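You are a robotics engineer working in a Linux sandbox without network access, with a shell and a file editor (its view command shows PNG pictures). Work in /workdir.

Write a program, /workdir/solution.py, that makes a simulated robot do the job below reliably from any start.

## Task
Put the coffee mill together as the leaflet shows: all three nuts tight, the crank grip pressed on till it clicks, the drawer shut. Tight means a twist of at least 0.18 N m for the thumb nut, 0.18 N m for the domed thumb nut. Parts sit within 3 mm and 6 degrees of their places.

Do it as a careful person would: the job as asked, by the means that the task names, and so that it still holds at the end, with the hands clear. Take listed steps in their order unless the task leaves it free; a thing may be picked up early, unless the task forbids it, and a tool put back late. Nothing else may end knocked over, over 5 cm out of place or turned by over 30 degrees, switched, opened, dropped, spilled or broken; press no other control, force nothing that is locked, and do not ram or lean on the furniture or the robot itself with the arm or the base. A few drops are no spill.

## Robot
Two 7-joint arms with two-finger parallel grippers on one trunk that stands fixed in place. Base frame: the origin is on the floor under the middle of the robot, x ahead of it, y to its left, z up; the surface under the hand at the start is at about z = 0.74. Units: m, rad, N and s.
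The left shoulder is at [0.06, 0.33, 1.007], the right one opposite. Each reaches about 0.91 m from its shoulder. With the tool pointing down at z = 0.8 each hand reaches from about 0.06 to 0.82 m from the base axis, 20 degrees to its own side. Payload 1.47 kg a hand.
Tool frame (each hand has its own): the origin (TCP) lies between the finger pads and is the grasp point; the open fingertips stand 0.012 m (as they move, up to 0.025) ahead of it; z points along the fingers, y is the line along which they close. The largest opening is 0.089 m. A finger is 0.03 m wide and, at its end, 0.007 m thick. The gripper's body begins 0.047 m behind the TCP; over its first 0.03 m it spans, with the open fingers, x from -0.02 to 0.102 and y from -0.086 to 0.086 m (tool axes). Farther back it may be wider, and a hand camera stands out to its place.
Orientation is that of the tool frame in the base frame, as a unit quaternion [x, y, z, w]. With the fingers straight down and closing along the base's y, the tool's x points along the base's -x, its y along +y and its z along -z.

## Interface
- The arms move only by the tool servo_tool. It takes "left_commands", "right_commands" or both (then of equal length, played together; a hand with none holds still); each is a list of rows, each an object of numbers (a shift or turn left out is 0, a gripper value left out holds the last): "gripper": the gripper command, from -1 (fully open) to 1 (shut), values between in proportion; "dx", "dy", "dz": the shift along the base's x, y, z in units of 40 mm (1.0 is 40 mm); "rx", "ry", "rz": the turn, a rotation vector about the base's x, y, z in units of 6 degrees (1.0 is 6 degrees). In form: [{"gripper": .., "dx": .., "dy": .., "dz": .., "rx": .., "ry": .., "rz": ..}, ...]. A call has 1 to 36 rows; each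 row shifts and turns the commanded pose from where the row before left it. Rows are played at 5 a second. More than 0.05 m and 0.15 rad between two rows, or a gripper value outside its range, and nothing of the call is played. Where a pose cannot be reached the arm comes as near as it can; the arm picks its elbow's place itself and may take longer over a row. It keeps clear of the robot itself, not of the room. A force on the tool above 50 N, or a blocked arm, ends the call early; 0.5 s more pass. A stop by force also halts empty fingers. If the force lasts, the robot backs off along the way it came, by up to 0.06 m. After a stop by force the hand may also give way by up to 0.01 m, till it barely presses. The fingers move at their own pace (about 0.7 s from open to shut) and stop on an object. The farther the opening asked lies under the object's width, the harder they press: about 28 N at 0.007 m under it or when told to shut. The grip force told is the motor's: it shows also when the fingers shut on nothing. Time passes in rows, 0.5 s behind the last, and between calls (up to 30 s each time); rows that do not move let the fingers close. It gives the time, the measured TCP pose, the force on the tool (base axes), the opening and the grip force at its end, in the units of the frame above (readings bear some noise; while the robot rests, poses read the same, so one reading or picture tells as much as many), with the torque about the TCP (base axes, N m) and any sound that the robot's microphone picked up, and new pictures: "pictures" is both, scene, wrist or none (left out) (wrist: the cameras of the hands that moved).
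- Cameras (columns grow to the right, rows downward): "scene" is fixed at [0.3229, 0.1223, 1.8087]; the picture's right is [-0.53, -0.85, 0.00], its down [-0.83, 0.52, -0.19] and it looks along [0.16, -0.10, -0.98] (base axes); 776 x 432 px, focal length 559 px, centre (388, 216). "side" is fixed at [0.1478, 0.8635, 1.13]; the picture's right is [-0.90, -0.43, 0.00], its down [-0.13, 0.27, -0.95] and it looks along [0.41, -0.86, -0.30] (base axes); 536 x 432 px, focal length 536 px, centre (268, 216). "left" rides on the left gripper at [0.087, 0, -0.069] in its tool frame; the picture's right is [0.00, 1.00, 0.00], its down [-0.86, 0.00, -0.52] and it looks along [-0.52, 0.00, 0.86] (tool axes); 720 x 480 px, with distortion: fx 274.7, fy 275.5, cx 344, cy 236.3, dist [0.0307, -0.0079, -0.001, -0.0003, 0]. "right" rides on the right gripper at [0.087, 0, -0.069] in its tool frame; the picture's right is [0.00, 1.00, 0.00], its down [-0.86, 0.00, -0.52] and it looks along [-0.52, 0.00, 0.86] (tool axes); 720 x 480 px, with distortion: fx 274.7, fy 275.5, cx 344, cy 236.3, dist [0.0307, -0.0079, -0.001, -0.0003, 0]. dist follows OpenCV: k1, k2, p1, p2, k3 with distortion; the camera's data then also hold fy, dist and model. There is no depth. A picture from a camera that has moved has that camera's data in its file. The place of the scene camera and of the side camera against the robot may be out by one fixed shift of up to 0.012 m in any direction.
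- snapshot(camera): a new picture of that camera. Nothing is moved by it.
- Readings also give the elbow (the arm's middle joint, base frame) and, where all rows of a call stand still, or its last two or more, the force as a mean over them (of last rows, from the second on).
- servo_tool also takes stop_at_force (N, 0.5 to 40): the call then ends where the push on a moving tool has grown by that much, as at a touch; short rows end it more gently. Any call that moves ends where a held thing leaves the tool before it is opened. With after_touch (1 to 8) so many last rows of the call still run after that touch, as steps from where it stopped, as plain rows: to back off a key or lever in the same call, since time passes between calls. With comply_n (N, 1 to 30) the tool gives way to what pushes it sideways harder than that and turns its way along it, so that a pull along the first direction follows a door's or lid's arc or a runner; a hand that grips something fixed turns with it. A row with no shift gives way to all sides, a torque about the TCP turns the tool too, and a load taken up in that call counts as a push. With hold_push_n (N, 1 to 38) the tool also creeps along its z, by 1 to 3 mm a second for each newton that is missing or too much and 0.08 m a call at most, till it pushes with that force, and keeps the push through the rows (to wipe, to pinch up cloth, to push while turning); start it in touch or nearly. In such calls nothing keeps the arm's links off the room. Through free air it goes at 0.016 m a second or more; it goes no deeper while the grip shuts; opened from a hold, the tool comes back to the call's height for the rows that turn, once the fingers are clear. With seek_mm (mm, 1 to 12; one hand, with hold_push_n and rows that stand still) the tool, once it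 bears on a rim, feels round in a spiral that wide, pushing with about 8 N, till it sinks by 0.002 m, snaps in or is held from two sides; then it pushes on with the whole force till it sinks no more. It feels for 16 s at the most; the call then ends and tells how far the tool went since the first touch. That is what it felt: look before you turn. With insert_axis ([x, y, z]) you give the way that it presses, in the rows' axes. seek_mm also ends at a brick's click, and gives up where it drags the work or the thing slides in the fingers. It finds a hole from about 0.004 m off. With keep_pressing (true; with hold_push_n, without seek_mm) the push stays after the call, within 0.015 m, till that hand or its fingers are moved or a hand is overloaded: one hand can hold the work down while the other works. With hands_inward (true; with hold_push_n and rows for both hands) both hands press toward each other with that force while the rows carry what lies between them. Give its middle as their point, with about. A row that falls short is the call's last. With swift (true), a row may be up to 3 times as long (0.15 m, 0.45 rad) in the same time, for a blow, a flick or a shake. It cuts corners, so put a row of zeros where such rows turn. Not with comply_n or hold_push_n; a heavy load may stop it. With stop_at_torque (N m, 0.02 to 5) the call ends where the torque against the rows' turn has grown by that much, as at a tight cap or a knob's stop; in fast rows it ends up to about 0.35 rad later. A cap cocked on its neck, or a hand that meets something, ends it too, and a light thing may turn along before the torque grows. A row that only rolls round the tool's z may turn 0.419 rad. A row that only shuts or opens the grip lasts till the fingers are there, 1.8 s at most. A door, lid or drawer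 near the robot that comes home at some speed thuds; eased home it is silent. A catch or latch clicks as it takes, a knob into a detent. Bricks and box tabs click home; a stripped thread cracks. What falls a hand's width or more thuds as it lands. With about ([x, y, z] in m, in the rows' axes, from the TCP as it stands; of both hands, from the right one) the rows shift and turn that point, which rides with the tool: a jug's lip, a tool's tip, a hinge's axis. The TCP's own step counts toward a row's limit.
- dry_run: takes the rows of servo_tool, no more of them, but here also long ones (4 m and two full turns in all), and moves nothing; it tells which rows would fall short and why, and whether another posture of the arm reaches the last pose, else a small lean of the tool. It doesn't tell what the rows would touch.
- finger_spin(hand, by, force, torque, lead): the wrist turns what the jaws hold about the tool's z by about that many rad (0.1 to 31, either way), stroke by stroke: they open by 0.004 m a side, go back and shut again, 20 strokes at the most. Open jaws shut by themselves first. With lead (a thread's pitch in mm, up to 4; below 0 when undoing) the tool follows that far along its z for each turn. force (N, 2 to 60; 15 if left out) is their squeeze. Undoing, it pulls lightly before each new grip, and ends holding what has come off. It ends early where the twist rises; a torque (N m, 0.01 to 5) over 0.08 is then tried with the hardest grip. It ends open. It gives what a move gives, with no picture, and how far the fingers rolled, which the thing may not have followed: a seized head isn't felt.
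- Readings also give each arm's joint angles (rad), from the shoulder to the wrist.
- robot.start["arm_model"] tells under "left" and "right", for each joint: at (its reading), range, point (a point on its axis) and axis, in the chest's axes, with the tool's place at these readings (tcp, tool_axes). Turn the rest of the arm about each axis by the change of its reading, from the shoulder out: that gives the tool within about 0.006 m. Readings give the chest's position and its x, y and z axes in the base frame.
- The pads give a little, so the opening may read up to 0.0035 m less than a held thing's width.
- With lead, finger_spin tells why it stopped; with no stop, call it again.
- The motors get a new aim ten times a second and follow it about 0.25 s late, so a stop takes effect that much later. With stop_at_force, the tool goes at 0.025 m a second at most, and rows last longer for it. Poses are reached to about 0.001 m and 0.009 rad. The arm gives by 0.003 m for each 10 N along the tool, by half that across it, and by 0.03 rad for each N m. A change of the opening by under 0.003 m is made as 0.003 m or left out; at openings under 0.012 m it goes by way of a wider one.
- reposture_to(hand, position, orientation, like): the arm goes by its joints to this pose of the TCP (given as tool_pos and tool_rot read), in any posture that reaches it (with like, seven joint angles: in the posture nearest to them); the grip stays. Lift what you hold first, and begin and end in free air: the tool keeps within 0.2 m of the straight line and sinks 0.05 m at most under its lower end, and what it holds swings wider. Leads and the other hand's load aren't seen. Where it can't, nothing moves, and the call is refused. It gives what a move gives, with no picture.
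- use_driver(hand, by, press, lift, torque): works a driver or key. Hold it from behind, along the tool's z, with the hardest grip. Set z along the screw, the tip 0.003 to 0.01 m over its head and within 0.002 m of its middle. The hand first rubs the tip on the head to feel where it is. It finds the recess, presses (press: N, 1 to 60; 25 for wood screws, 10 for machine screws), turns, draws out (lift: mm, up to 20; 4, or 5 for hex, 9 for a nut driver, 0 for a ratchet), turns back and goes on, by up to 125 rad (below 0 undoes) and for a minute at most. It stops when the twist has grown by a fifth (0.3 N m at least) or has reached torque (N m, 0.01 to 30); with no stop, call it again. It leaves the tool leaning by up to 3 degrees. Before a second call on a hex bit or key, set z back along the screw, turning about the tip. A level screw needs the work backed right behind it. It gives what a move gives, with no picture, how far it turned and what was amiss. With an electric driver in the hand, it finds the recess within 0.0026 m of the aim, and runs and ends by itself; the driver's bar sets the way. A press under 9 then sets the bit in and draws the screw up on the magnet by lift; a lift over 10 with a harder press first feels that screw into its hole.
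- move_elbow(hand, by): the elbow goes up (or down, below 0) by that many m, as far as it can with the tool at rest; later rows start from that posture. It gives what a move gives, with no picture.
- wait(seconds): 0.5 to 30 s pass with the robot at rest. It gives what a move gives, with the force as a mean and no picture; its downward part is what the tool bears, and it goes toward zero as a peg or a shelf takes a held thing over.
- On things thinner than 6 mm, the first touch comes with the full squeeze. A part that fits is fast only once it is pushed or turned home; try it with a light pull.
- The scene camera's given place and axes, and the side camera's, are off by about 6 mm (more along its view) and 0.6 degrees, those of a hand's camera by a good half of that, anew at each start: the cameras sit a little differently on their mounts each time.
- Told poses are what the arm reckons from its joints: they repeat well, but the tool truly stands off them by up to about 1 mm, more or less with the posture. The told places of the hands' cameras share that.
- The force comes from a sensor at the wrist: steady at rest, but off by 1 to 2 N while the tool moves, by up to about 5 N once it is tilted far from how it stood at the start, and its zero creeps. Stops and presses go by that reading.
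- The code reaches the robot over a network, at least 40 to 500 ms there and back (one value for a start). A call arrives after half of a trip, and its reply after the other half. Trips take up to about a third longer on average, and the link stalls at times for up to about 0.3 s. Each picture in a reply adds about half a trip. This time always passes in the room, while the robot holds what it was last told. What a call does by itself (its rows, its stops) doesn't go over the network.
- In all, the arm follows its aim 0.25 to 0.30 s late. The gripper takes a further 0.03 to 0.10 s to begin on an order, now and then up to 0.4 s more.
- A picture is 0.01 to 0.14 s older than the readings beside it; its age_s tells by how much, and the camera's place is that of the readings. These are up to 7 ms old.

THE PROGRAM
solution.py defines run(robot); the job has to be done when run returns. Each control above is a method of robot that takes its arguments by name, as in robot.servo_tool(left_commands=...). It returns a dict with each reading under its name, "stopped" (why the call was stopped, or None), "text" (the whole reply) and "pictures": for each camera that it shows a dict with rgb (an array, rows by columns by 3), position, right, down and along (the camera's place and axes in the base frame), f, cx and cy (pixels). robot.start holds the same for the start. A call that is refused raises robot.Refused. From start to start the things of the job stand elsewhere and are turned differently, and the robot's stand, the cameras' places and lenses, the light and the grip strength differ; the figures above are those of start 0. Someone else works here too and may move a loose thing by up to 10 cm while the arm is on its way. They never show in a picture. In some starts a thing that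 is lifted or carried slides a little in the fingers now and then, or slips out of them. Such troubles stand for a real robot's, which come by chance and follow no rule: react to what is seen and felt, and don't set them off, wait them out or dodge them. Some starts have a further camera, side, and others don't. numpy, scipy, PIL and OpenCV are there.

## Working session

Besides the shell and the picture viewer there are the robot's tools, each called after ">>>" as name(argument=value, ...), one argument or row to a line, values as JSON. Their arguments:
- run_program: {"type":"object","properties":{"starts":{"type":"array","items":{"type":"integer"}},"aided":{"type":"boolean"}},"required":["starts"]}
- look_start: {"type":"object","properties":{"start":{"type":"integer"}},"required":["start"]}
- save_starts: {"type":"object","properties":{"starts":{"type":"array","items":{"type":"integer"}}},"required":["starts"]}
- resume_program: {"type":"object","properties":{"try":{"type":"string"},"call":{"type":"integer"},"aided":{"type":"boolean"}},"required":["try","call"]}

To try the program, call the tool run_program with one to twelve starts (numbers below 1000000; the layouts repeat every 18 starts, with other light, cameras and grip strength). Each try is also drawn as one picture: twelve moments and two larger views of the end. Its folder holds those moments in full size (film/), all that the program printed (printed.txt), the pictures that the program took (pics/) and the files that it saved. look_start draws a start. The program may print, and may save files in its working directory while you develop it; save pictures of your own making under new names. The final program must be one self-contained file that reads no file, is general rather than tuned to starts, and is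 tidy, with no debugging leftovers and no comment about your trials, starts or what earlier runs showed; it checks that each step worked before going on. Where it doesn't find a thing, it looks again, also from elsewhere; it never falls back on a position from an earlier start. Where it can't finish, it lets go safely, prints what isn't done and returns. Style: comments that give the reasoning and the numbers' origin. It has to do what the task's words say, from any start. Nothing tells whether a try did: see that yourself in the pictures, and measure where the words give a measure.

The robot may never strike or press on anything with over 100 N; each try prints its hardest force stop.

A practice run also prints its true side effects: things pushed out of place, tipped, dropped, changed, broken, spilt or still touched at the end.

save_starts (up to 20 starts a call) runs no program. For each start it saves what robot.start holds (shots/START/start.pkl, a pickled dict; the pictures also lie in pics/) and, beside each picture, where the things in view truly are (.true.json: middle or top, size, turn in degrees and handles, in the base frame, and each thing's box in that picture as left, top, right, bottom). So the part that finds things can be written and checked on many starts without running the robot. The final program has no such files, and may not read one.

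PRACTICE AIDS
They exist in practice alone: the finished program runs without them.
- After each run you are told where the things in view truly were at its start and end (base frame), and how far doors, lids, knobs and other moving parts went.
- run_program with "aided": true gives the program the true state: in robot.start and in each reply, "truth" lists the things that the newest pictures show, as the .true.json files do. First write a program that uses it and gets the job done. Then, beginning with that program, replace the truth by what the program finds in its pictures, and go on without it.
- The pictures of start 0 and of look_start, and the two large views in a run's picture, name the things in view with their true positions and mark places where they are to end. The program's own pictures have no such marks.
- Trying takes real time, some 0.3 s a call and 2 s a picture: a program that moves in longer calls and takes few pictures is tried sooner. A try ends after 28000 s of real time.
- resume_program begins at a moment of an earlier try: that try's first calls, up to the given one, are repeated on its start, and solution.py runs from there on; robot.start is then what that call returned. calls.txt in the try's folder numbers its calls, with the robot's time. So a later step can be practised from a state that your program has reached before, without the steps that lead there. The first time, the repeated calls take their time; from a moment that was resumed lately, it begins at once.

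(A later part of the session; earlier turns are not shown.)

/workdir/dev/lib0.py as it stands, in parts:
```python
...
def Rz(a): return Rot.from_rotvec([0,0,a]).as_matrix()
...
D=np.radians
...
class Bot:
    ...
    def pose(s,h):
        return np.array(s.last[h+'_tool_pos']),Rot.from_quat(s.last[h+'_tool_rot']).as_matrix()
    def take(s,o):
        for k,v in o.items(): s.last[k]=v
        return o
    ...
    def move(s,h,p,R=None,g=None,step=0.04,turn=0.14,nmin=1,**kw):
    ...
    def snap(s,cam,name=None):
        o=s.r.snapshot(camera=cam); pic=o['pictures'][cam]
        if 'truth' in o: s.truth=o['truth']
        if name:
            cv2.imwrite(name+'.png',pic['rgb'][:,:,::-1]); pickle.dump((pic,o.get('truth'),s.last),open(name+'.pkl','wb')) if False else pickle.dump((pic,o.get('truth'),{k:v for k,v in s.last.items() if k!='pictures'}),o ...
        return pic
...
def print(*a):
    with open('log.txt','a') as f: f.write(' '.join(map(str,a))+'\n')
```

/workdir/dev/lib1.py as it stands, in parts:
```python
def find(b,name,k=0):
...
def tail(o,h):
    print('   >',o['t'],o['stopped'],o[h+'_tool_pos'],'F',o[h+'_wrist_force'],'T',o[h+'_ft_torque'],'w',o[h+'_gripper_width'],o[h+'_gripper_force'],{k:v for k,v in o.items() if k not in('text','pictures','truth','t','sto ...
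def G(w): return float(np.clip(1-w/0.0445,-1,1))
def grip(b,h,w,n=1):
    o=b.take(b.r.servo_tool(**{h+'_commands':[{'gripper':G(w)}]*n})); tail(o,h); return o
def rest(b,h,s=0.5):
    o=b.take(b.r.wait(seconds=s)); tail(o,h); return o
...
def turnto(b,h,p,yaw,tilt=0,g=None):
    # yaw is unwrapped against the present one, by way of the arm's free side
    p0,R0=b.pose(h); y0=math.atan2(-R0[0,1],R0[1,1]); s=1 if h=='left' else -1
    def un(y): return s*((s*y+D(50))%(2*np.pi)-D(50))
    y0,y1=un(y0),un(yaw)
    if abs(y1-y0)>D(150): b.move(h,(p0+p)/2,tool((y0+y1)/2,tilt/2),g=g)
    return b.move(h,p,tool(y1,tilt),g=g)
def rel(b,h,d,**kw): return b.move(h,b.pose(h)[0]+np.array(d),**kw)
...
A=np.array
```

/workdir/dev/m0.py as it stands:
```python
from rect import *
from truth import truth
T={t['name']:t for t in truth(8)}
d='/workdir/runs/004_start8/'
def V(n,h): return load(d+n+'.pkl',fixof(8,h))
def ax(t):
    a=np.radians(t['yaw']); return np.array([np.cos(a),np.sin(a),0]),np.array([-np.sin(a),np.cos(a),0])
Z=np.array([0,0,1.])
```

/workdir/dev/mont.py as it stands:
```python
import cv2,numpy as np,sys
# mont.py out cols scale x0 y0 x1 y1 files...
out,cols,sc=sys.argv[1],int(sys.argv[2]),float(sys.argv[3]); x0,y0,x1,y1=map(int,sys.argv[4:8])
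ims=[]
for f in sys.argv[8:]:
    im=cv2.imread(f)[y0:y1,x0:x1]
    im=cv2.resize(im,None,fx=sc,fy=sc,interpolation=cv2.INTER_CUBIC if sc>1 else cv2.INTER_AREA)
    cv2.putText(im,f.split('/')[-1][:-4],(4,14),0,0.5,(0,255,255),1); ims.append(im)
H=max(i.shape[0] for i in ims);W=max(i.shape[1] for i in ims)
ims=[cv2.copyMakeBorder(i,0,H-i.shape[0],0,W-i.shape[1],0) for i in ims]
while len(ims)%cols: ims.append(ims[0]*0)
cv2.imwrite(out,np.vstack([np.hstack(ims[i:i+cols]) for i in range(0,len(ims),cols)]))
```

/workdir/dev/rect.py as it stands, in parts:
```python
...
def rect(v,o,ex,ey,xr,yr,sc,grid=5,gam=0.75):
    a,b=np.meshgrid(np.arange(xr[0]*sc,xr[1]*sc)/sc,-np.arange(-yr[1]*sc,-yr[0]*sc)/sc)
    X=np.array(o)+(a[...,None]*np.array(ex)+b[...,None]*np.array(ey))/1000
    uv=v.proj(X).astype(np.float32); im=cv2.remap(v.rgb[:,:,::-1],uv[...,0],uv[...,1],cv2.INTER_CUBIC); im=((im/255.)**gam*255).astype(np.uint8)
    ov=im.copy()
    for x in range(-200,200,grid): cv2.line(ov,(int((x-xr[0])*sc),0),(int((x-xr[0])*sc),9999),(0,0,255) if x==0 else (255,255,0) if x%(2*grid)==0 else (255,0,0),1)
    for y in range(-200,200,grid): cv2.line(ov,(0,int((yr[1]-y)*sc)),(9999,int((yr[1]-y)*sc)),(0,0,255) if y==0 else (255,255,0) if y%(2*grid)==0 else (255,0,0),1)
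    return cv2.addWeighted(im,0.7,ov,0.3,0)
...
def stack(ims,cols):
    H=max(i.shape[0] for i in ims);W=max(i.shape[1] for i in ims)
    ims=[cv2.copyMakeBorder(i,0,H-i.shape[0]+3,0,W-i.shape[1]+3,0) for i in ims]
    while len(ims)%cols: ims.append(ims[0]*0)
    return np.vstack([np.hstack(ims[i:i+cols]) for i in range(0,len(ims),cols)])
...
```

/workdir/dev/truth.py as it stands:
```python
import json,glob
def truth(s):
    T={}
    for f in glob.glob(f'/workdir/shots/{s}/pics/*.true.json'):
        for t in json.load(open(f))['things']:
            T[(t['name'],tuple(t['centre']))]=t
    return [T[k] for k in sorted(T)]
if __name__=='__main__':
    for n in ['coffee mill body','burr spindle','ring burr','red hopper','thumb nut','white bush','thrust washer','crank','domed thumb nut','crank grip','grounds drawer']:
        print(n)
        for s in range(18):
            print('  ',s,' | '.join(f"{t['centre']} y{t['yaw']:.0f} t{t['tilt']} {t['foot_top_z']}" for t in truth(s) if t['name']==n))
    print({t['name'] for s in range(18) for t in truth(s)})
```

```bash
cd /workdir; d=$(ls -d runs/* | tail -1); cat $d/log.txt | cut -c1-300; tail -1 $d/calls.txt; python dev/mont.py view/m.png 3 0.7 0 0 720 480 $d/a{0,1,2,3,4,5,6,7,8}.png
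```

```text
   > 81.3 None [0.5318, 0.12, 0.8772] F [0.5, -0.3, -0.1] T [0.04, 0.08, -0.01] w 0.0596 0.0 {"right joints allow a turn about the tool's z of": [5.585, -1.047]}
right to [0.5318 0.12   0.9772] err [ 0.2 -0.3 -1. ] [-0.  -0.1  0. ] F [0.2, 0.1, -0.6] T [-0.01, 0.01, -0.01] w 0.0596 t 82.5
truth ring burr [0.531, 0.119, 0.824] 64.0 0 [0.812, 0.836]
truth red hopper [0.541, -0.295, 0.772] -96.0 0 [0.748, 0.796]
right to [ 0.541 -0.295  0.95 ] err [-1.  -0.1  0.6] [ 0.2 -0.3 -0.2] F [0.4, -0.2, 0.3] T [0.01, 0.06, -0.01] w 0.0356 t 85.7
right to [ 0.541 -0.295  0.84 ] err [ 0.3 -0.5 -0.4] [-0.2  0.2  0.2] F [0.0, -0.1, 0.0] T [0.0, 0.02, 0.0] w 0.0356 t 87.0
right to [ 0.541 -0.295  0.81 ] err [0.5 0.3 0.3] [-0.  -0.2 -0. ] F [-0.1, -0.3, 0.1] T [0.04, -0.01, 0.0] w 0.0356 t 88.8
   > 90.0 None [0.5412, -0.2947, 0.8103] F [-1.8, -0.2, 2.0] T [0.13, 0.22, 0.02] w 0.0224 27.8 {"right joints allow a turn about the tool's z of": [5.236, -1.571]}
right to [ 0.541 -0.295  1.02 ] err [-0.6  0.4  0.2] [0. 0. 0.] F [0.3, 0.0, -3.2] T [0.01, 0.04, -0.02] w 0.0224 t 91.9
   > 92.9 None [0.5407, -0.2946, 1.0204] F [0.2, -0.2, -2.7] T [0.03, 0.02, -0.01] w 0.0224 27.8 {}
right to [0.532 0.12  1.02 ] err [0.7 0.7 0.3] [0.1 0.1 0.2] F [0.4, 0.1, -3.0] T [0.0, 0.05, 0.0] w 0.0224 t 95.9
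truth red hopper [0.532, 0.121, 0.982] -179.0 0 [0.957, 1.006]
truth burr spindle [0.531, 0.118, 0.864] -63.0 0 [0.804, 0.923]
right to [0.532 0.12  0.96 ] err [-0.7 -0.3 -0.3] [ 0.  -0.2 -0. ] F [0.0, -0.2, -2.5] T [0.0, 0.0, -0.01] w 0.0224 t 97.3
right to [0.532 0.12  0.91 ] err [ 0.3 -0.3  0.6] [ 0.   0.  -0.5] F [0.2, -0.3, -2.9] T [0.03, 0.04, 0.01] w 0.0224 t 99.9
   > 101.0 None [0.5325, 0.1195, 0.9106] F [0.0, -0.3, -2.6] T [0.01, 0.01, 0.01] w 0.0224 27.9 {}
truth red hopper [0.532, 0.119, 0.872] -180.0 0 [0.848, 0.896]
stopped stopped in row 1 (right hand): the force on the tool changed by as much as was asked; the commanded pose now lies on the row's line, as far along as the tool got
right to [0.532 0.12  0.88 ] err [ 0.  -0.6  8.2] [0. 0. 0.] F [0.1, -0.5, -2.4] T [0.03, 0.03, -0.01] w 0.0224 t 103.0
   > 104.0 None [0.5324, 0.1199, 0.8882] F [-0.4, -1.9, -2.3] T [-0.03, 0.05, -0.05] w 0.0224 28.3 {}
truth red hopper [0.532, 0.12, 0.85] 180.0 0 [0.826, 0.874]
92 104.2 s snapshot
```

View /workdir/view/m.png

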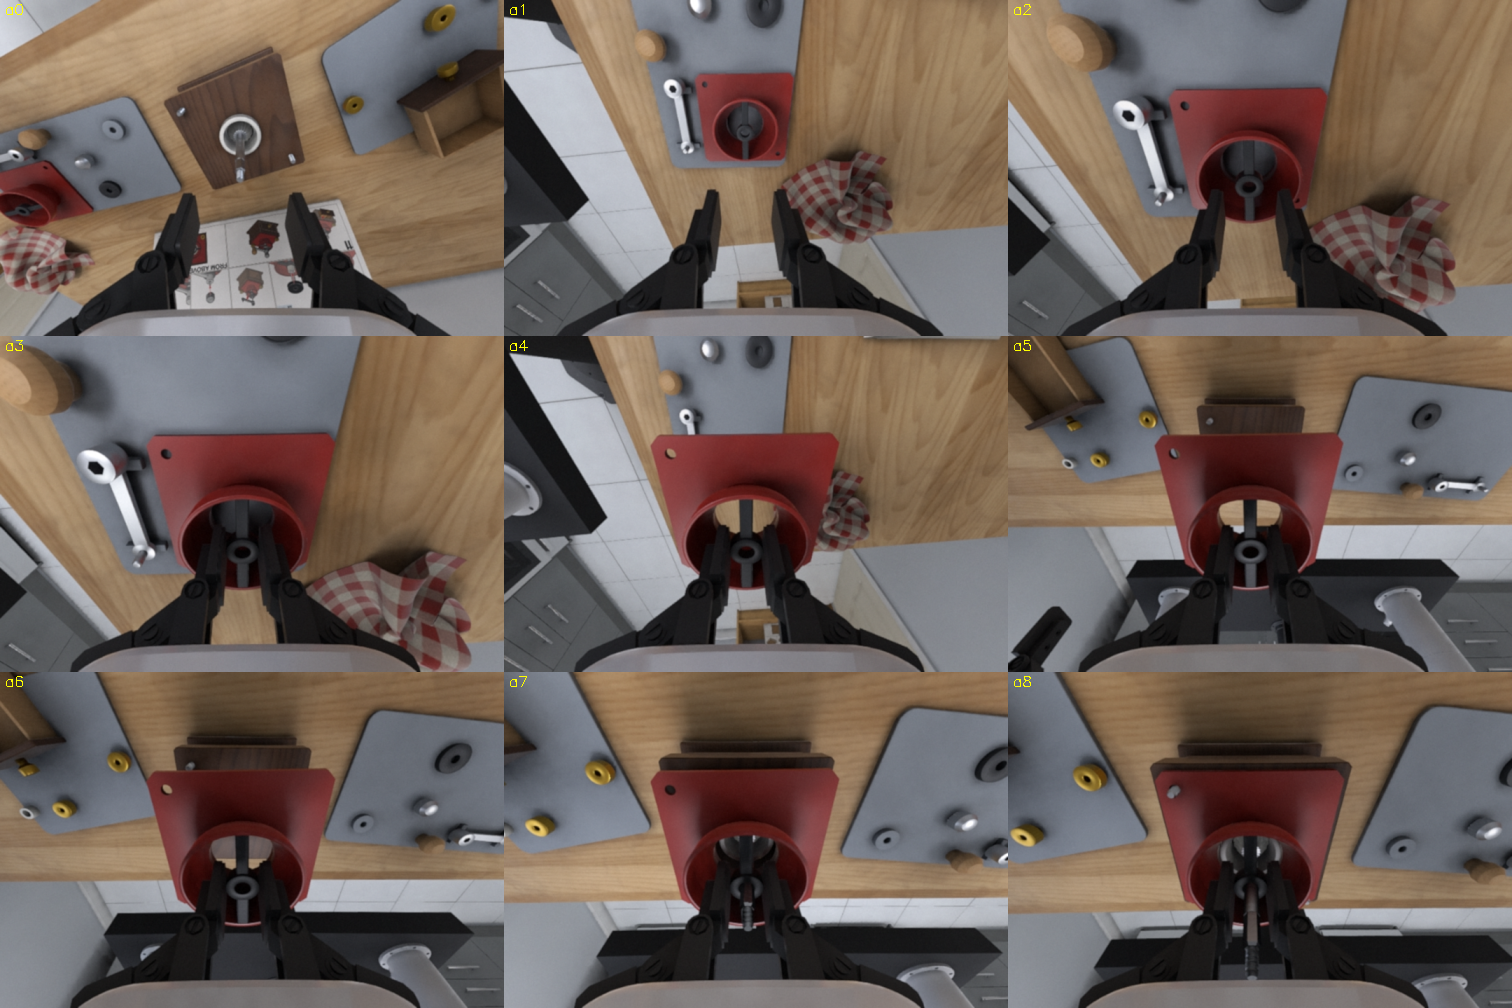

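```bash
cd /workdir/dev; cat > e2.py <<'E'
def run(robot):
    b=Bot(robot); h='right'
    c=A([0.532,0.1195,0])
    grip(b,h,0.036); rel(b,h,[0,0,0.1]); find(b,'red hopper'); b.snap(h,'a0')
    turnto(b,h,A([0.45,-0.2,1.02]),D(-45))
    h='left'
    s,a=find(b,'thumb nut',0)
    # stud toward (+,+); camera away from the centre: tool x along (+,+) -> yaw = 45+180
    st=c+A([0.0523,0.0523,0]); yaw=D(225+40)
    turnto(b,h,A([s[0],s[1],0.90]),yaw,g=G(0.04)); b.snap(h,'a1')
    b.move(h,A([s[0],s[1],0.79]));
    b.move(h,A([s[0],s[1],0.776]),stop_at_force=4); grip(b,h,0); b.snap(h,'a2')
    b.move(h,A([s[0],s[1],0.97])); rest(b,h); b.snap(h,'a3')
    b.move(h,A([st[0],st[1],0.97])); b.move(h,A([st[0],st[1],0.885])); b.snap(h,'a4')
    b.move(h,A([st[0],st[1],0.855]),stop_at_force=4); rest(b,h); b.snap(h,'a5'); find(b,'thumb nut',0)
    o=b.take(robot.finger_spin(hand=h,by=1.5,force=15,torque=0.25,lead=1.0)); tail(o,h); print(o[h+'_tool_rot']); b.snap(h,'a6'); find(b,'thumb nut',0)
    o=b.take(robot.finger_spin(hand=h,by=10,force=15,torque=0.25,lead=1.0)); tail(o,h); print(o[h+'_tool_rot']); b.snap(h,'a7'); find(b,'thumb nut',0)
    o=b.take(robot.finger_spin(hand=h,by=31,force=15,torque=0.25,lead=1.0)); tail(o,h); print(o[h+'_tool_rot']); b.snap(h,'a8'); find(b,'thumb nut',0)
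    print(o['text'])
E
cat lib0.py lib1.py e2.py > ../solution.py
```

```text
(no output)
```

>>> resume_program(
  try="011_start3",
  call=92,
  aided=true,
)

```text
start 3: the program ran to its end; ended at 243 s after 32 calls; force stops 0; side effects: cm hopper is still touched; picture: runs/012_start3/film.png
truly, at the start (base frame, m): coffee mill body middle [0.604, 0.097, 0.791], turned 167.0 degrees; burr spindle middle [0.464, -0.033, 0.808], turned -80.0 degrees; ring burr middle [0.577, -0.044, 0.76], turned 65.0 degrees; red hopper middle [0.541, -0.295, 0.772], turned -96.0 degrees; white bush middle [0.5, 0.443, 0.754], turned 64.0 degrees; thrust washer middle [0.575, -0.168, 0.752], turned -96.0 degrees; crank middle [0.454, -0.279, 0.764], turned -96.0 degrees; grounds drawer middle [0.625, 0.41, 0.772], turned -70.0 degrees; thumb nut middle [0.507, 0.385, 0.756], turned -12.0 degrees; thumb nut middle [0.575, 0.282, 0.756], turned -13.0 degrees; domed thumb nut middle [0.508, -0.16, 0.759], turned -100.0 degrees; crank grip middle [0.446, -0.192, 0.765], turned -10.0 degrees; grey drying board middle [0.522, -0.203, 0.748], turned -96.0 degrees
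truly, at the end (base frame, m): coffee mill body middle [0.53, 0.115, 0.791], turned 179.0 degrees; burr spindle middle [0.53, 0.115, 0.864], turned -63.0 degrees; ring burr middle [0.53, 0.115, 0.824], turned 64.0 degrees; red hopper middle [0.529, 0.114, 0.85], turned 179.0 degrees; white bush middle [0.5, 0.443, 0.754], turned 64.0 degrees; thrust washer middle [0.575, -0.168, 0.752], turned -96.0 degrees; crank middle [0.454, -0.279, 0.764], turned -96.0 degrees; grounds drawer middle [0.625, 0.41, 0.772], turned -70.0 degrees; thumb nut middle [0.583, 0.167, 0.84], turned 55.0 degrees; thumb nut middle [0.575, 0.282, 0.756], turned -13.0 degrees; domed thumb nut middle [0.508, -0.16, 0.759], turned -100.0 degrees; crank grip middle [0.446, -0.192, 0.765], turned -10.0 degrees; grey drying board middle [0.566, 0.366, 0.744], turned -79.0 degrees; grey drying board middle [0.522, -0.203, 0.748], turned -96.0 degrees; coffee mill leaflet middle [0.842, 0.028, 0.873], turned -97.0 degrees
```

```bash
cd /workdir; d=$(ls -d runs/* | tail -1); cat $d/log.txt | grep -v '^left_\|^right_\|^chest' | cut -c1-500; tail -1 $d/calls.txt; python dev/mont.py view/m.png 3 0.6 0 0 720 480 $d/a{0,1,2,3,4,5,6,7,8}.png
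```

```text
   > 105.2 None [0.5327, 0.1202, 0.8889] F [0.1, -0.5, -0.4] T [0.06, 0.0, -0.01] w 0.036 0.1 {"right joints allow a turn about the tool's z of": [2.618, -3.84]}
right to [0.5327 0.1202 0.9889] err [-1.  -0.2 -0.9] [ 0.1 -0.   0. ] F [0.1, -0.4, 0.3] T [0.05, 0.01, 0.0] w 0.036 t 106.5
truth red hopper [0.532, 0.12, 0.85] 180.0 0 [0.826, 0.874]
right to [ 0.45 -0.2   1.02] err [-0.4  0.6 -0.4] [ 0.2 -0.1  0.1] F [0.2, -0.3, 0.1] T [0.04, 0.02, 0.0] w 0.036 t 110.7
truth thumb nut [0.507, 0.385, 0.756] -12.0 0 [0.748, 0.764]
left to [0.4644 0.3672 0.9502] err [ 0.4 -1.  -1. ] [-0.   0.3  0.2] F [0.2, -0.2, 0.2] T [0.02, 0.03, -0.01] w 0.0396 t 114.7
left to [0.507 0.385 0.9  ] err [0.3 0.  1.1] [ 0.1  0.4 -0. ] F [-0.5, 0.2, 0.4] T [-0.02, -0.07, -0.01] w 0.0396 t 118.9
left to [0.507 0.385 0.79 ] err [-0.9  0.8 -1.1] [ 0.1  0.1 -0.1] F [-0.5, -0.2, 0.6] T [0.03, -0.07, -0.01] w 0.0396 t 120.1
left to [0.507 0.385 0.776] err [ 0.3 -0.9  0.1] [-0.1 -0.1  0. ] F [-0.5, 0.0, 0.5] T [0.0, -0.08, 0.0] w 0.0396 t 121.2
   > 122.2 None [0.5072, 0.3841, 0.7762] F [-0.6, 0.0, 0.6] T [0.0, -0.08, 0.0] w 0.0248 28.3 {"left joints allow a turn about the tool's z of": [5.061, -2.443]}
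left to [0.507 0.385 0.97 ] err [-0.2  0.2  0.7] [0. 0. 0.] F [-0.5, -0.1, 0.0] T [0.02, -0.06, 0.0] w 0.0248 t 124.0
   > 125.1 None [0.5069, 0.3848, 0.9703] F [-0.3, -0.1, 0.0] T [0.02, -0.05, -0.01] w 0.0248 27.8 {}
left to [0.5843 0.1718 0.97  ] err [-0.4  1.4 -0.8] [ 0.1 -0.4 -0. ] F [-0.2, 0.0, -0.1] T [-0.01, -0.04, 0.0] w 0.0248 t 128.0
left to [0.5843 0.1718 0.885 ] err [ 0.9 -0.6  0.1] [0.2 0.3 0. ] F [-0.4, 0.2, 0.0] T [-0.05, -0.07, 0.0] w 0.0248 t 129.9
stopped stopped in row 1 (left hand): the force on the tool changed by as much as was asked; the commanded pose now lies on the row's line, as far along as the tool got
left to [0.5843 0.1718 0.855 ] err [-0.4 -1.4 13.5] [-0.1  0.1  0. ] F [-0.8, -1.0, -0.7] T [-0.03, 0.0, 0.0] w 0.0248 t 131.7
   > 132.7 None [0.5845, 0.1712, 0.8694] F [-0.1, -0.2, 0.6] T [-0.04, -0.02, 0.0] w 0.0248 27.8 {}
truth thumb nut [0.585, 0.172, 0.849] -12.0 1 [0.841, 0.857]
   > 139.8 None [0.5845, 0.1708, 0.8692] F [-0.2, -0.3, 0.1] T [0.04, -0.04, 0.0] w 0.0377 0.0 {'fingers rolled': 1.501, 'strokes': 2}
[1.0, -0.009, 0.0, -0.002]
truth thumb nut [0.584, 0.17, 0.845] -97.0 0 [0.837, 0.853]
   > 179.5 None [0.5836, 0.1691, 0.8677] F [0.6, 2.7, 0.0] T [-0.05, -0.02, -0.05] w 0.0372 0.0 {'fingers rolled': 10.001, 'strokes': 5}
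[0.957, -0.292, -0.004, 0.001]
truth thumb nut [0.583, 0.169, 0.843] 49.0 0 [0.835, 0.851]
   > 242.4 None [0.5824, 0.1667, 0.8637] F [0.4, 1.8, 0.3] T [-0.08, -0.07, -0.01] w 0.0377 0.0 {'fingers rolled': 18.675, 'strokes': 7}
[0.211, 0.977, 0.007, 0.001]
truth thumb nut [0.583, 0.167, 0.84] 55.0 0 [0.832, 0.848]
t: 242.4
fingers rolled: 18.675
strokes: 7
124 242.5 s snapshot
```

View /workdir/view/m.png

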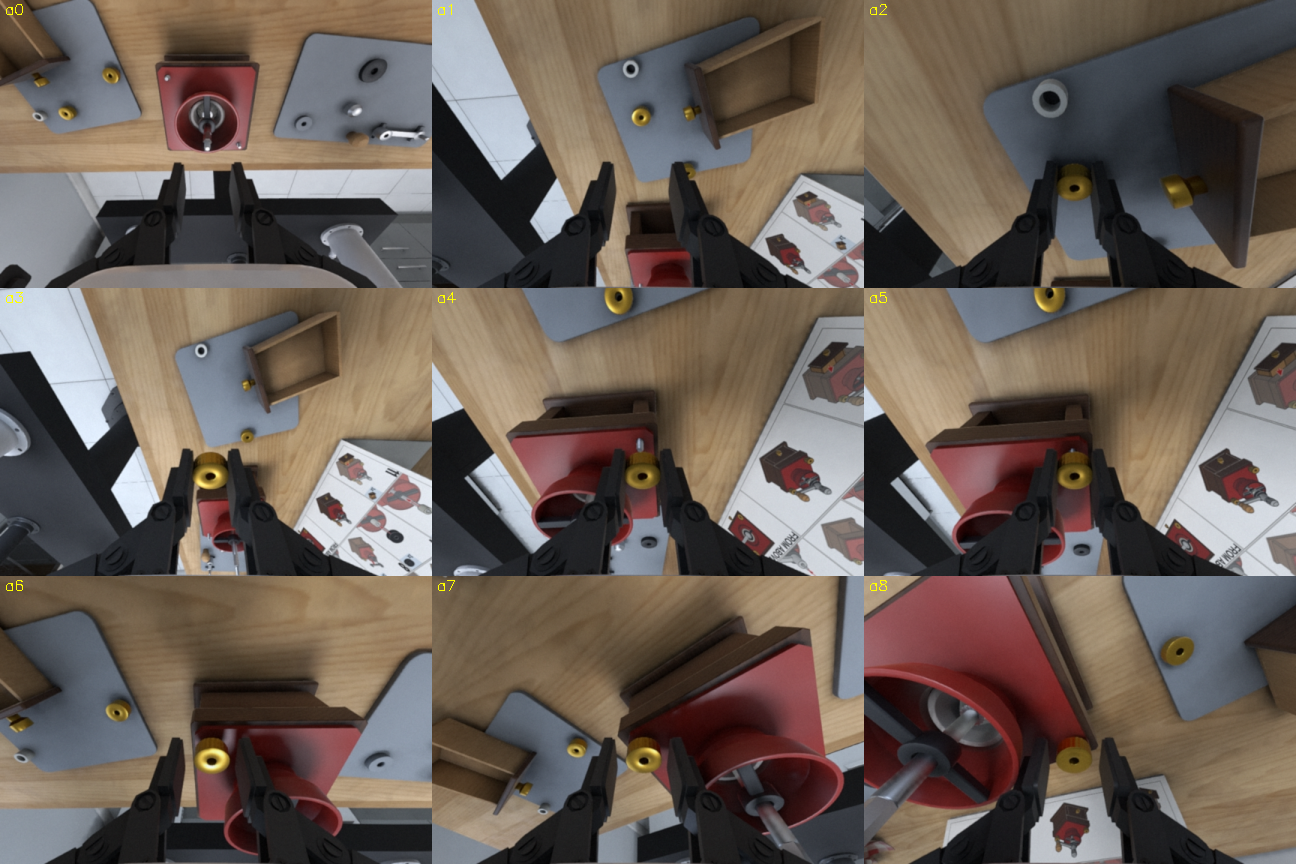

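```bash
cd /workdir/dev; grep -n -B2 -m1 finger_spin ../runs/012_start3/calls.txt; cat > e2.py <<'E'
def run(robot):
    b=Bot(robot); h='left'
    def rows(n,ang,g=None,dz=0):
        r={'rz':ang/n/D(6),'dz':dz/n/0.04}
        if g is not None: r['gripper']=g
        return [dict(r) for _ in range(n)]
    # present yaw is radial+40
    grip(b,h,0.034); find(b,'thumb nut',0)
    p,R=b.pose(h); b.move(h,p+A([0,0,-0.004]),Rz(D(10))@R)
    S=D(100)
    for k in range(40):
        o=b.take(robot.servo_tool(left_commands=[{'gripper':G(0.018)}]+rows(5,-S,dz=-0.00028),stop_at_torque=0.12)); tail(o,h)
        if o['stopped']: break
        o=b.take(robot.servo_tool(left_commands=[{'gripper':G(0.034)}]+rows(5,S)))
        if k%4==0: find(b,'thumb nut',0)
    print(o['text'][:200],o[h+'_tool_rot']); find(b,'thumb nut',0)
    for k in range(8):
        o=b.take(robot.servo_tool(left_commands=rows(3,-D(5),1),stop_at_torque=0.3)); tail(o,h); print(o[h+'_tool_rot']); find(b,'thumb nut',0)
        if abs(o[h+'_ft_torque'][2])>0.3: break
    b.snap(h,'a0')
E
cat lib0.py lib1.py e2.py > ../solution.py
```

```text
114-114 132.8 s snapshot
115-115 132.8 s snapshot
116:116 139.8 s finger_spin
```

>>> resume_program(
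  try="012_start3",
  call=115,
  aided=true,
)

```text
start 3: the program ran to its end; ended at 237 s after 70 calls; force stops 0; side effects: cm hopper is still touched; cm nut0 is still touched; picture: runs/013_start3/film.png
truly, at the start (base frame, m): coffee mill body middle [0.604, 0.097, 0.791], turned 167.0 degrees; burr spindle middle [0.464, -0.033, 0.808], turned -80.0 degrees; ring burr middle [0.577, -0.044, 0.76], turned 65.0 degrees; red hopper middle [0.541, -0.295, 0.772], turned -96.0 degrees; white bush middle [0.5, 0.443, 0.754], turned 64.0 degrees; thrust washer middle [0.575, -0.168, 0.752], turned -96.0 degrees; crank middle [0.454, -0.279, 0.764], turned -96.0 degrees; grounds drawer middle [0.625, 0.41, 0.772], turned -70.0 degrees; thumb nut middle [0.507, 0.385, 0.756], turned -12.0 degrees; thumb nut middle [0.575, 0.282, 0.756], turned -13.0 degrees; domed thumb nut middle [0.508, -0.16, 0.759], turned -100.0 degrees; crank grip middle [0.446, -0.192, 0.765], turned -10.0 degrees; grey drying board middle [0.522, -0.203, 0.748], turned -96.0 degrees
truly, at the end (base frame, m): coffee mill body middle [0.532, 0.12, 0.791], turned 179.0 degrees; burr spindle middle [0.532, 0.12, 0.864], turned -62.0 degrees; ring burr middle [0.532, 0.12, 0.824], turned 64.0 degrees; red hopper middle [0.531, 0.12, 0.85], turned 179.0 degrees; white bush middle [0.5, 0.443, 0.754], turned 64.0 degrees; thrust washer middle [0.575, -0.168, 0.752], turned -96.0 degrees; crank middle [0.454, -0.279, 0.764], turned -96.0 degrees; grounds drawer middle [0.625, 0.41, 0.772], turned -70.0 degrees; thumb nut middle [0.584, 0.171, 0.839], turned -33.0 degrees; thumb nut middle [0.575, 0.282, 0.756], turned -13.0 degrees; domed thumb nut middle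 [0.508, -0.16, 0.759], turned -100.0 degrees; crank grip middle [0.446, -0.192, 0.765], turned -10.0 degrees; grey drying board middle [0.566, 0.366, 0.744], turned -79.0 degrees; grey drying board middle [0.522, -0.203, 0.748], turned -96.0 degrees; coffee mill leaflet middle [0.842, 0.028, 0.873], turned -97.0 degrees
```

```bash
cd /workdir; d=$(ls -d runs/* | tail -1); cat $d/log.txt | grep -v '^left_\|^right_\|^chest' | sed 's/{"left joints.*//' | cut -c1-260; tail -1 $d/calls.txt
```

```text
   > 133.9 None [0.5844, 0.1715, 0.8693] F [0.0, 0.3, 0.5] T [-0.05, -0.01, 0.0] w 0.0336 0.1 
truth thumb nut [0.584, 0.17, 0.845] -15.0 0 [0.837, 0.853]
left to [0.5844 0.1715 0.8653] err [ 0.1 -0.3 -0.3] [ 0.  -0.  -0.1] F [-0.2, 0.1, 0.3] T [-0.03, -0.04, 0.0] w 0.0336 t 134.9
   > 137.0 None [0.5848, 0.1701, 0.8645] F [0.5, -2.9, 0.2] T [0.04, -0.1, 0.02] w 0.0244 15.8 
truth thumb nut [0.584, 0.17, 0.845] -115.0 0 [0.837, 0.853]
   > 141.3 None [0.5853, 0.1699, 0.8647] F [2.2, -1.8, 0.1] T [0.02, -0.03, 0.02] w 0.0248 22.5 
   > 145.3 None [0.5847, 0.1702, 0.864] F [1.2, -3.1, 0.2] T [-0.02, -0.04, 0.03] w 0.0244 16.6 
   > 149.6 None [0.5849, 0.1703, 0.863] F [1.7, -2.9, 0.3] T [-0.01, -0.04, 0.03] w 0.0244 16.2 
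   > 153.7 None [0.5852, 0.1702, 0.8631] F [2.2, -1.3, 0.5] T [0.01, -0.01, 0.03] w 0.0248 19.0 
truth thumb nut [0.585, 0.17, 0.844] -155.0 0 [0.836, 0.852]
   > 158.2 None [0.5853, 0.1703, 0.8621] F [2.1, -0.9, 0.0] T [-0.08, -0.15, 0.01] w 0.0244 17.1 
   > 162.1 None [0.5846, 0.1702, 0.8618] F [1.8, -2.1, 0.5] T [-0.01, -0.01, 0.02] w 0.0244 16.8 
   > 166.5 None [0.5852, 0.1705, 0.8613] F [3.2, -1.3, 0.3] T [-0.02, 0.01, 0.02] w 0.0248 19.3 
   > 170.6 None [0.585, 0.1706, 0.861] F [2.2, -1.4, 0.2] T [-0.02, -0.08, 0.02] w 0.0244 16.5 
truth thumb nut [0.585, 0.171, 0.842] 163.0 0 [0.834, 0.85]
   > 175.1 None [0.5849, 0.1706, 0.8605] F [2.7, -1.3, 0.3] T [-0.01, -0.07, 0.02] w 0.0248 16.5 
   > 179.0 None [0.5849, 0.1706, 0.86] F [2.5, -0.8, -0.1] T [-0.06, -0.06, 0.02] w 0.0248 16.8 
   > 183.4 None [0.5852, 0.1709, 0.8592] F [2.5, -0.9, 0.2] T [-0.04, -0.06, 0.02] w 0.0244 16.8 
   > 187.6 None [0.5849, 0.1707, 0.8588] F [2.7, -1.2, 0.1] T [0.02, -0.04, 0.02] w 0.0248 16.1 
truth thumb nut [0.585, 0.171, 0.841] 121.0 0 [0.833, 0.849]
   > 191.6 None [0.5847, 0.1705, 0.8585] F [2.4, -1.5, 0.0] T [0.01, -0.09, 0.02] w 0.0248 16.4 
   > 195.6 None [0.5849, 0.1708, 0.8574] F [2.4, -1.4, 0.4] T [0.02, -0.02, 0.02] w 0.0239 16.5 
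   > 199.9 None [0.5847, 0.1708, 0.8569] F [2.0, -1.3, 0.4] T [0.02, -0.05, 0.02] w 0.0248 16.2 
   > 204.6 None [0.5846, 0.1706, 0.8566] F [-1.7, -0.8, 0.6] T [-0.03, -0.09, -0.03] w 0.0248 16.9 
truth thumb nut [0.585, 0.171, 0.84] 80.0 0 [0.832, 0.848]
   > 208.8 None [0.5846, 0.1711, 0.8564] F [2.6, -1.4, 0.1] T [0.0, -0.03, 0.01] w 0.0239 16.2 
   > 213.2 None [0.5848, 0.171, 0.8562] F [1.6, -1.6, 1.5] T [0.06, -0.06, 0.02] w 0.0248 16.0 
   > 218.0 None [0.5844, 0.171, 0.8563] F [-0.6, 0.7, 2.6] T [-0.04, -0.02, 0.03] w 0.0248 16.5 
   > 222.4 None [0.5843, 0.1712, 0.8563] F [-1.5, 0.8, 4.5] T [0.05, 0.01, 0.02] w 0.0239 16.7 
truth thumb nut [0.584, 0.171, 0.839] 39.0 0 [0.831, 0.847]
   > 227.3 stopped in row 6 (left hand): the torque grew by the amount asked; the commanded pose is now the measured one [0.585, 0.1718, 0.8563] F [-1.6, 0.7, 1.9] T [0.11, -0.02, -0.04] w 0.0239 16.1 
t: 227.3
truth thumb nut [0.584, 0.171, 0.839] -28.0 0 [0.831, 0.847]
   > 228.5 stopped in row 3 (left hand): the torque grew by the amount asked; the commanded pose is now the measured one [0.5851, 0.1718, 0.8563] F [0.0, 0.5, 0.0] T [-0.13, 0.0, -0.11] w 0.0239 27.0 
[0.991, 0.136, 0.003, -0.001]
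truth thumb nut [0.584, 0.171, 0.839] -28.0 0 [0.831, 0.847]
   > 229.6 stopped in row 3 (left hand): the torque grew by the amount asked; the commanded pose is now the measured one [0.5852, 0.1718, 0.8563] F [-0.4, 0.1, 0.3] T [-0.08, -0.11, -0.2] w 0.0239 27.3 
[0.992, 0.124, 0.003, -0.001]
truth thumb nut [0.584, 0.171, 0.839] -30.0 0 [0.831, 0.847]
   > 230.8 stopped in row 3 (left hand): the torque grew by the amount asked; the commanded pose is now the measured one [0.5854, 0.1718, 0.8563] F [-0.3, 0.0, 0.1] T [-0.01, -0.06, -0.17] w 0.0239 27.2 
[0.993, 0.117, 0.004, 0.0]
truth thumb nut [0.584, 0.171, 0.839] -30.0 0 [0.831, 0.847]
   > 231.9 stopped in row 3 (left hand): the torque grew by the amount asked; the commanded pose is now the measured one [0.5854, 0.1719, 0.8563] F [-0.1, 0.1, 0.4] T [-0.06, 0.03, -0.17] w 0.0244 27.3 
[0.994, 0.108, 0.004, 0.0]
truth thumb nut [0.584, 0.171, 0.839] -31.0 0 [0.831, 0.847]
   > 233.1 stopped in row 3 (left hand): the torque grew by the amount asked; the commanded pose is now the measured one [0.5855, 0.1718, 0.8564] F [-0.5, 0.6, -0.1] T [-0.19, -0.01, -0.05] w 0.0244 28.0 
[0.995, 0.098, 0.003, -0.001]
truth thumb nut [0.584, 0.171, 0.839] -32.0 0 [0.831, 0.847]
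   > 234.1 stopped in row 3 (left hand): the torque grew by the amount asked; the commanded pose is now the measured one [0.5856, 0.1719, 0.8563] F [-0.1, 0.4, -0.2] T [-0.21, -0.02, -0.14] w 0.0244 27.1 
[0.996, 0.094, 0.004, 0.0]
truth thumb nut [0.584, 0.171, 0.839] -31.0 0 [0.831, 0.847]
   > 235.2 stopped in row 3 (left hand): the torque grew by the amount asked; the commanded pose is now the measured one [0.5857, 0.1718, 0.8564] F [-0.2, 0.1, 0.0] T [0.01, -0.04, -0.18] w 0.0244 27.4 
[0.996, 0.088, 0.003, 0.0]
truth thumb nut [0.584, 0.171, 0.839] -32.0 0 [0.831, 0.847]
   > 236.3 stopped in row 3 (left hand): the torque grew by the amount asked; the commanded pose is now the measured one [0.5857, 0.1718, 0.8563] F [-0.4, 0.2, -0.2] T [-0.07, -0.09, -0.15] w 0.0244 27.2 
[0.997, 0.079, 0.004, 0.0]
truth thumb nut [0.584, 0.171, 0.839] -33.0 0 [0.831, 0.847]
185 236.5 s snapshot
```

```bash
cd /workdir/dev; grep -n '22[78]\.[0-9] s' ../runs/013_start3/calls.txt; cat > e2.py <<'E'
def run(robot):
    b=Bot(robot); h='left'
    def rows(n,ang,g=None,dz=0):
        r={'rz':ang/n/D(6),'dz':dz/n/0.04}
        if g is not None: r['gripper']=g
        return [dict(r) for _ in range(n)]
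    grip(b,h,0.034); find(b,'thumb nut',0)
    p,R=b.pose(h); b.move(h,p+A([0,0,0.003]),Rz(D(60))@R); rest(b,h); grip(b,h,0); rest(b,h)
    for k in range(30):
        o=b.take(robot.servo_tool(left_commands=rows(1,-D(1.5))))
        q=o[h+'_tool_rot']; b.snap('scene'); 
        print(k,o[h+'_ft_torque'],o[h+'_wrist_force'],round(np.degrees(2*math.atan2(-q[0],q[1])),1),[t['yaw'] for t in b.truth if t['name'] in('thumb nut','coffee mill body')],[v for k,v in o.items() if 'sound' in k or 'heard' in k], o['text'].split('\n')[-1][:50])
E
cat lib0.py lib1.py e2.py > ../solution.py
```

```text
167:167 227.3 s servo_tool
168:168 227.3 s snapshot
169:169 228.5 s servo_tool
170:170 228.5 s snapshot
```

>>> resume_program(
  try="013_start3",
  call=168,
  aided=true,
)

```text
start 3: the program ran to its end; ended at 261 s after 66 calls; force stops 0; side effects: cm nut0 is still touched; picture: runs/014_start3/film.png
truly, at the start (base frame, m): coffee mill body middle [0.604, 0.097, 0.791], turned 167.0 degrees; burr spindle middle [0.464, -0.033, 0.808], turned -80.0 degrees; ring burr middle [0.577, -0.044, 0.76], turned 65.0 degrees; red hopper middle [0.541, -0.295, 0.772], turned -96.0 degrees; white bush middle [0.5, 0.443, 0.754], turned 64.0 degrees; thrust washer middle [0.575, -0.168, 0.752], turned -96.0 degrees; crank middle [0.454, -0.279, 0.764], turned -96.0 degrees; grounds drawer middle [0.625, 0.41, 0.772], turned -70.0 degrees; thumb nut middle [0.507, 0.385, 0.756], turned -12.0 degrees; thumb nut middle [0.575, 0.282, 0.756], turned -13.0 degrees; domed thumb nut middle [0.508, -0.16, 0.759], turned -100.0 degrees; crank grip middle [0.446, -0.192, 0.765], turned -10.0 degrees; grey drying board middle [0.522, -0.203, 0.748], turned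 -96.0 degrees
truly, at the end (base frame, m): coffee mill body middle [0.532, 0.12, 0.791], turned 179.0 degrees; burr spindle middle [0.532, 0.12, 0.864], turned -63.0 degrees; ring burr middle [0.532, 0.12, 0.824], turned 64.0 degrees; red hopper middle [0.531, 0.12, 0.85], turned 179.0 degrees; white bush middle [0.5, 0.443, 0.754], turned 64.0 degrees; thrust washer middle [0.575, -0.168, 0.752], turned -96.0 degrees; crank middle [0.454, -0.279, 0.764], turned -96.0 degrees; grounds drawer middle [0.625, 0.41, 0.772], turned -70.0 degrees; thumb nut middle [0.585, 0.171, 0.839], turned -34.0 degrees; thumb nut middle [0.575, 0.282, 0.756], turned -13.0 degrees; domed thumb nut middle [0.508, -0.16, 0.759], turned -100.0 degrees; crank grip middle [0.446, -0.192, 0.765], turned -10.0 degrees; grey drying board middle [0.566, 0.366, 0.744], turned -79.0 degrees; grey drying board middle [0.522, -0.203, 0.748], turned -96.0 degrees; coffee mill leaflet middle [0.842, 0.028, 0.873], turned -97.0 degrees
```

```bash
cd /workdir; d=$(ls -d runs/* | tail -1); cat $d/log.txt | grep -v '^left_\|^right_\|^chest' | sed 's/{"left joints.*//; s/chest axes.*//' | cut -c1-200; tail -1 $d/calls.txt
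```

```text
   > 228.3 None [0.5848, 0.1719, 0.8562] F [-0.3, 0.2, 0.1] T [-0.03, -0.05, -0.01] w 0.0336 0.1 
truth thumb nut [0.584, 0.171, 0.839] -28.0 0 [0.831, 0.847]
left to [0.5848 0.1719 0.8592] err [ 0.3 -0.6  0.1] [-0.  -0.1  0.3] F [-0.6, 0.1, -0.1] T [0.0, -0.1, -0.01] w 0.0336 t 230.6
   > 231.7 None [0.5852, 0.1715, 0.8594] F [-0.3, -0.2, 0.0] T [0.02, -0.05, 0.0] w 0.0336 0.1 {}
   > 232.6 None [0.5841, 0.1719, 0.8591] F [-4.7, 1.5, 2.2] T [-0.09, 0.06, -0.05] w 0.0244 27.6 
   > 233.7 None [0.5841, 0.1719, 0.8591] F [-2.9, 0.8, 0.6] T [0.08, 0.13, 0.04] w 0.0244 28.5 {}
0 [0.03, -0.04, 0.2] [-5.0, -0.1, 0.8] -103.3 [179.0, -28.0, -13.0] [] 
1 [-0.04, -0.07, 0.26] [-5.0, -0.1, 1.1] -104.7 [179.0, -28.0, -13.0] [] 
2 [0.01, -0.03, 0.26] [-2.8, -1.3, 0.1] -106.0 [179.0, -29.0, -13.0] [] 
3 [0.0, 0.1, 0.32] [-3.2, -1.3, 0.3] -107.7 [179.0, -30.0, -13.0] [] 
4 [-0.07, 0.02, 0.34] [-2.6, -1.6, 0.1] -108.8 [179.0, -31.0, -13.0] [] 
5 [-0.17, -0.12, 0.33] [-2.6, -1.1, 0.1] -110.5 [179.0, -32.0, -13.0] [] 
6 [-0.19, -0.15, 0.29] [-2.5, -1.1, -0.1] -112.2 [179.0, -32.0, -13.0] [] 
7 [-0.05, -0.09, 0.3] [-0.1, -0.8, -0.1] -113.3 [179.0, -32.0, -13.0] [] 
8 [-0.01, 0.1, 0.29] [-3.2, 0.8, 1.0] -114.9 [179.0, -32.0, -13.0] [] 
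9 [0.05, 0.07, 0.23] [-1.3, 0.2, 0.7] -116.5 [179.0, -32.0, -13.0] [] 
10 [-0.03, 0.03, 0.28] [-3.3, 1.0, 0.0] -118.2 [179.0, -32.0, -13.0] [] 
11 [0.11, 0.12, 0.18] [-0.6, 0.0, 0.2] -119.7 [179.0, -33.0, -13.0] [] 
12 [-0.06, -0.12, 0.2] [0.7, 0.1, -1.1] -120.9 [179.0, -33.0, -13.0] [] 
13 [-0.04, -0.06, 0.2] [1.9, 1.5, -1.1] -122.9 [179.0, -33.0, -13.0] [] 
14 [0.05, -0.02, 0.2] [0.9, 0.6, -0.1] -124.2 [179.0, -33.0, -13.0] [] 
15 [0.04, -0.1, 0.18] [1.9, 0.9, -1.4] -125.6 [179.0, -33.0, -13.0] [] 
16 [0.01, -0.03, 0.16] [0.9, 0.9, -1.3] -127.1 [179.0, -33.0, -13.0] [] 
17 [0.05, -0.11, 0.09] [1.3, 0.8, -1.4] -129.1 [179.0, -33.0, -13.0] [] 
18 [-0.03, -0.21, 0.09] [0.2, 1.5, -0.2] -130.3 [179.0, -33.0, -13.0] [] 
19 [-0.05, -0.09, 0.12] [-0.7, 0.7, 0.4] -132.0 [179.0, -33.0, -13.0] [] 
20 [0.01, 0.04, 0.04] [-0.4, 0.3, 0.1] -133.5 [179.0, -33.0, -13.0] [] 
21 [0.0, -0.03, 0.13] [-0.3, 0.2, 0.0] -134.8 [179.0, -33.0, -13.0] [] 
22 [-0.02, -0.14, 0.19] [-0.6, 0.0, 0.3] -136.2 [179.0, -33.0, -13.0] [] 
23 [0.0, -0.03, 0.24] [-0.5, 0.2, 0.3] -137.7 [179.0, -33.0, -13.0] [] 
24 [-0.05, -0.06, 0.3] [-0.1, 0.1, 0.0] -139.1 [179.0, -33.0, -13.0] [] 
25 [-0.03, -0.05, 0.33] [0.0, 0.1, 0.1] -140.4 [179.0, -33.0, -13.0] [] 
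26 [-0.09, -0.13, 0.37] [2.0, -1.6, 0.1] -142.0 [179.0, -33.0, -13.0] [] 
27 [-0.02, -0.03, 0.39] [2.3, -1.7, -0.1] -143.6 [179.0, -34.0, -13.0] [] 
28 [-0.01, -0.11, 0.34] [1.8, -1.9, 0.1] -145.0 [179.0, -34.0, -13.0] [] 
29 [-0.04, -0.07, 0.28] [2.3, -1.4, 0.0] -146.8 [179.0, -34.0, -13.0] [] 
234 261.1 s snapshot
```

```bash
cd /workdir/dev
cat > m1.py <<'E'
from m0 import *
t=T['crank']; ex,ey=ax(t); c=np.array(t['centre'])
ims=[]
for n,z in (('crank_0_0',0.762),('crank_0_1',0.762)):
    ims.append(rect(V(n,'right'),[c[0],c[1],z],ex,ey,(-60,60),(-20,20),12,gam=0.8))
ims.append(rect(V('crank_0_1','right'),[c[0],c[1],0.755],ex,Z,(-60,60),(-12,28),12,gam=0.8))
cv2.imwrite('/workdir/view/m.png',stack(ims,1))
for n in ('crank_0_0','crank_0_1'): print(V(n,'right').p-c)
E
python m1.py
```

```text
[0.00399296 0.00136367 0.12882337]
[-0.0477935   0.00046933  0.12824088]
```

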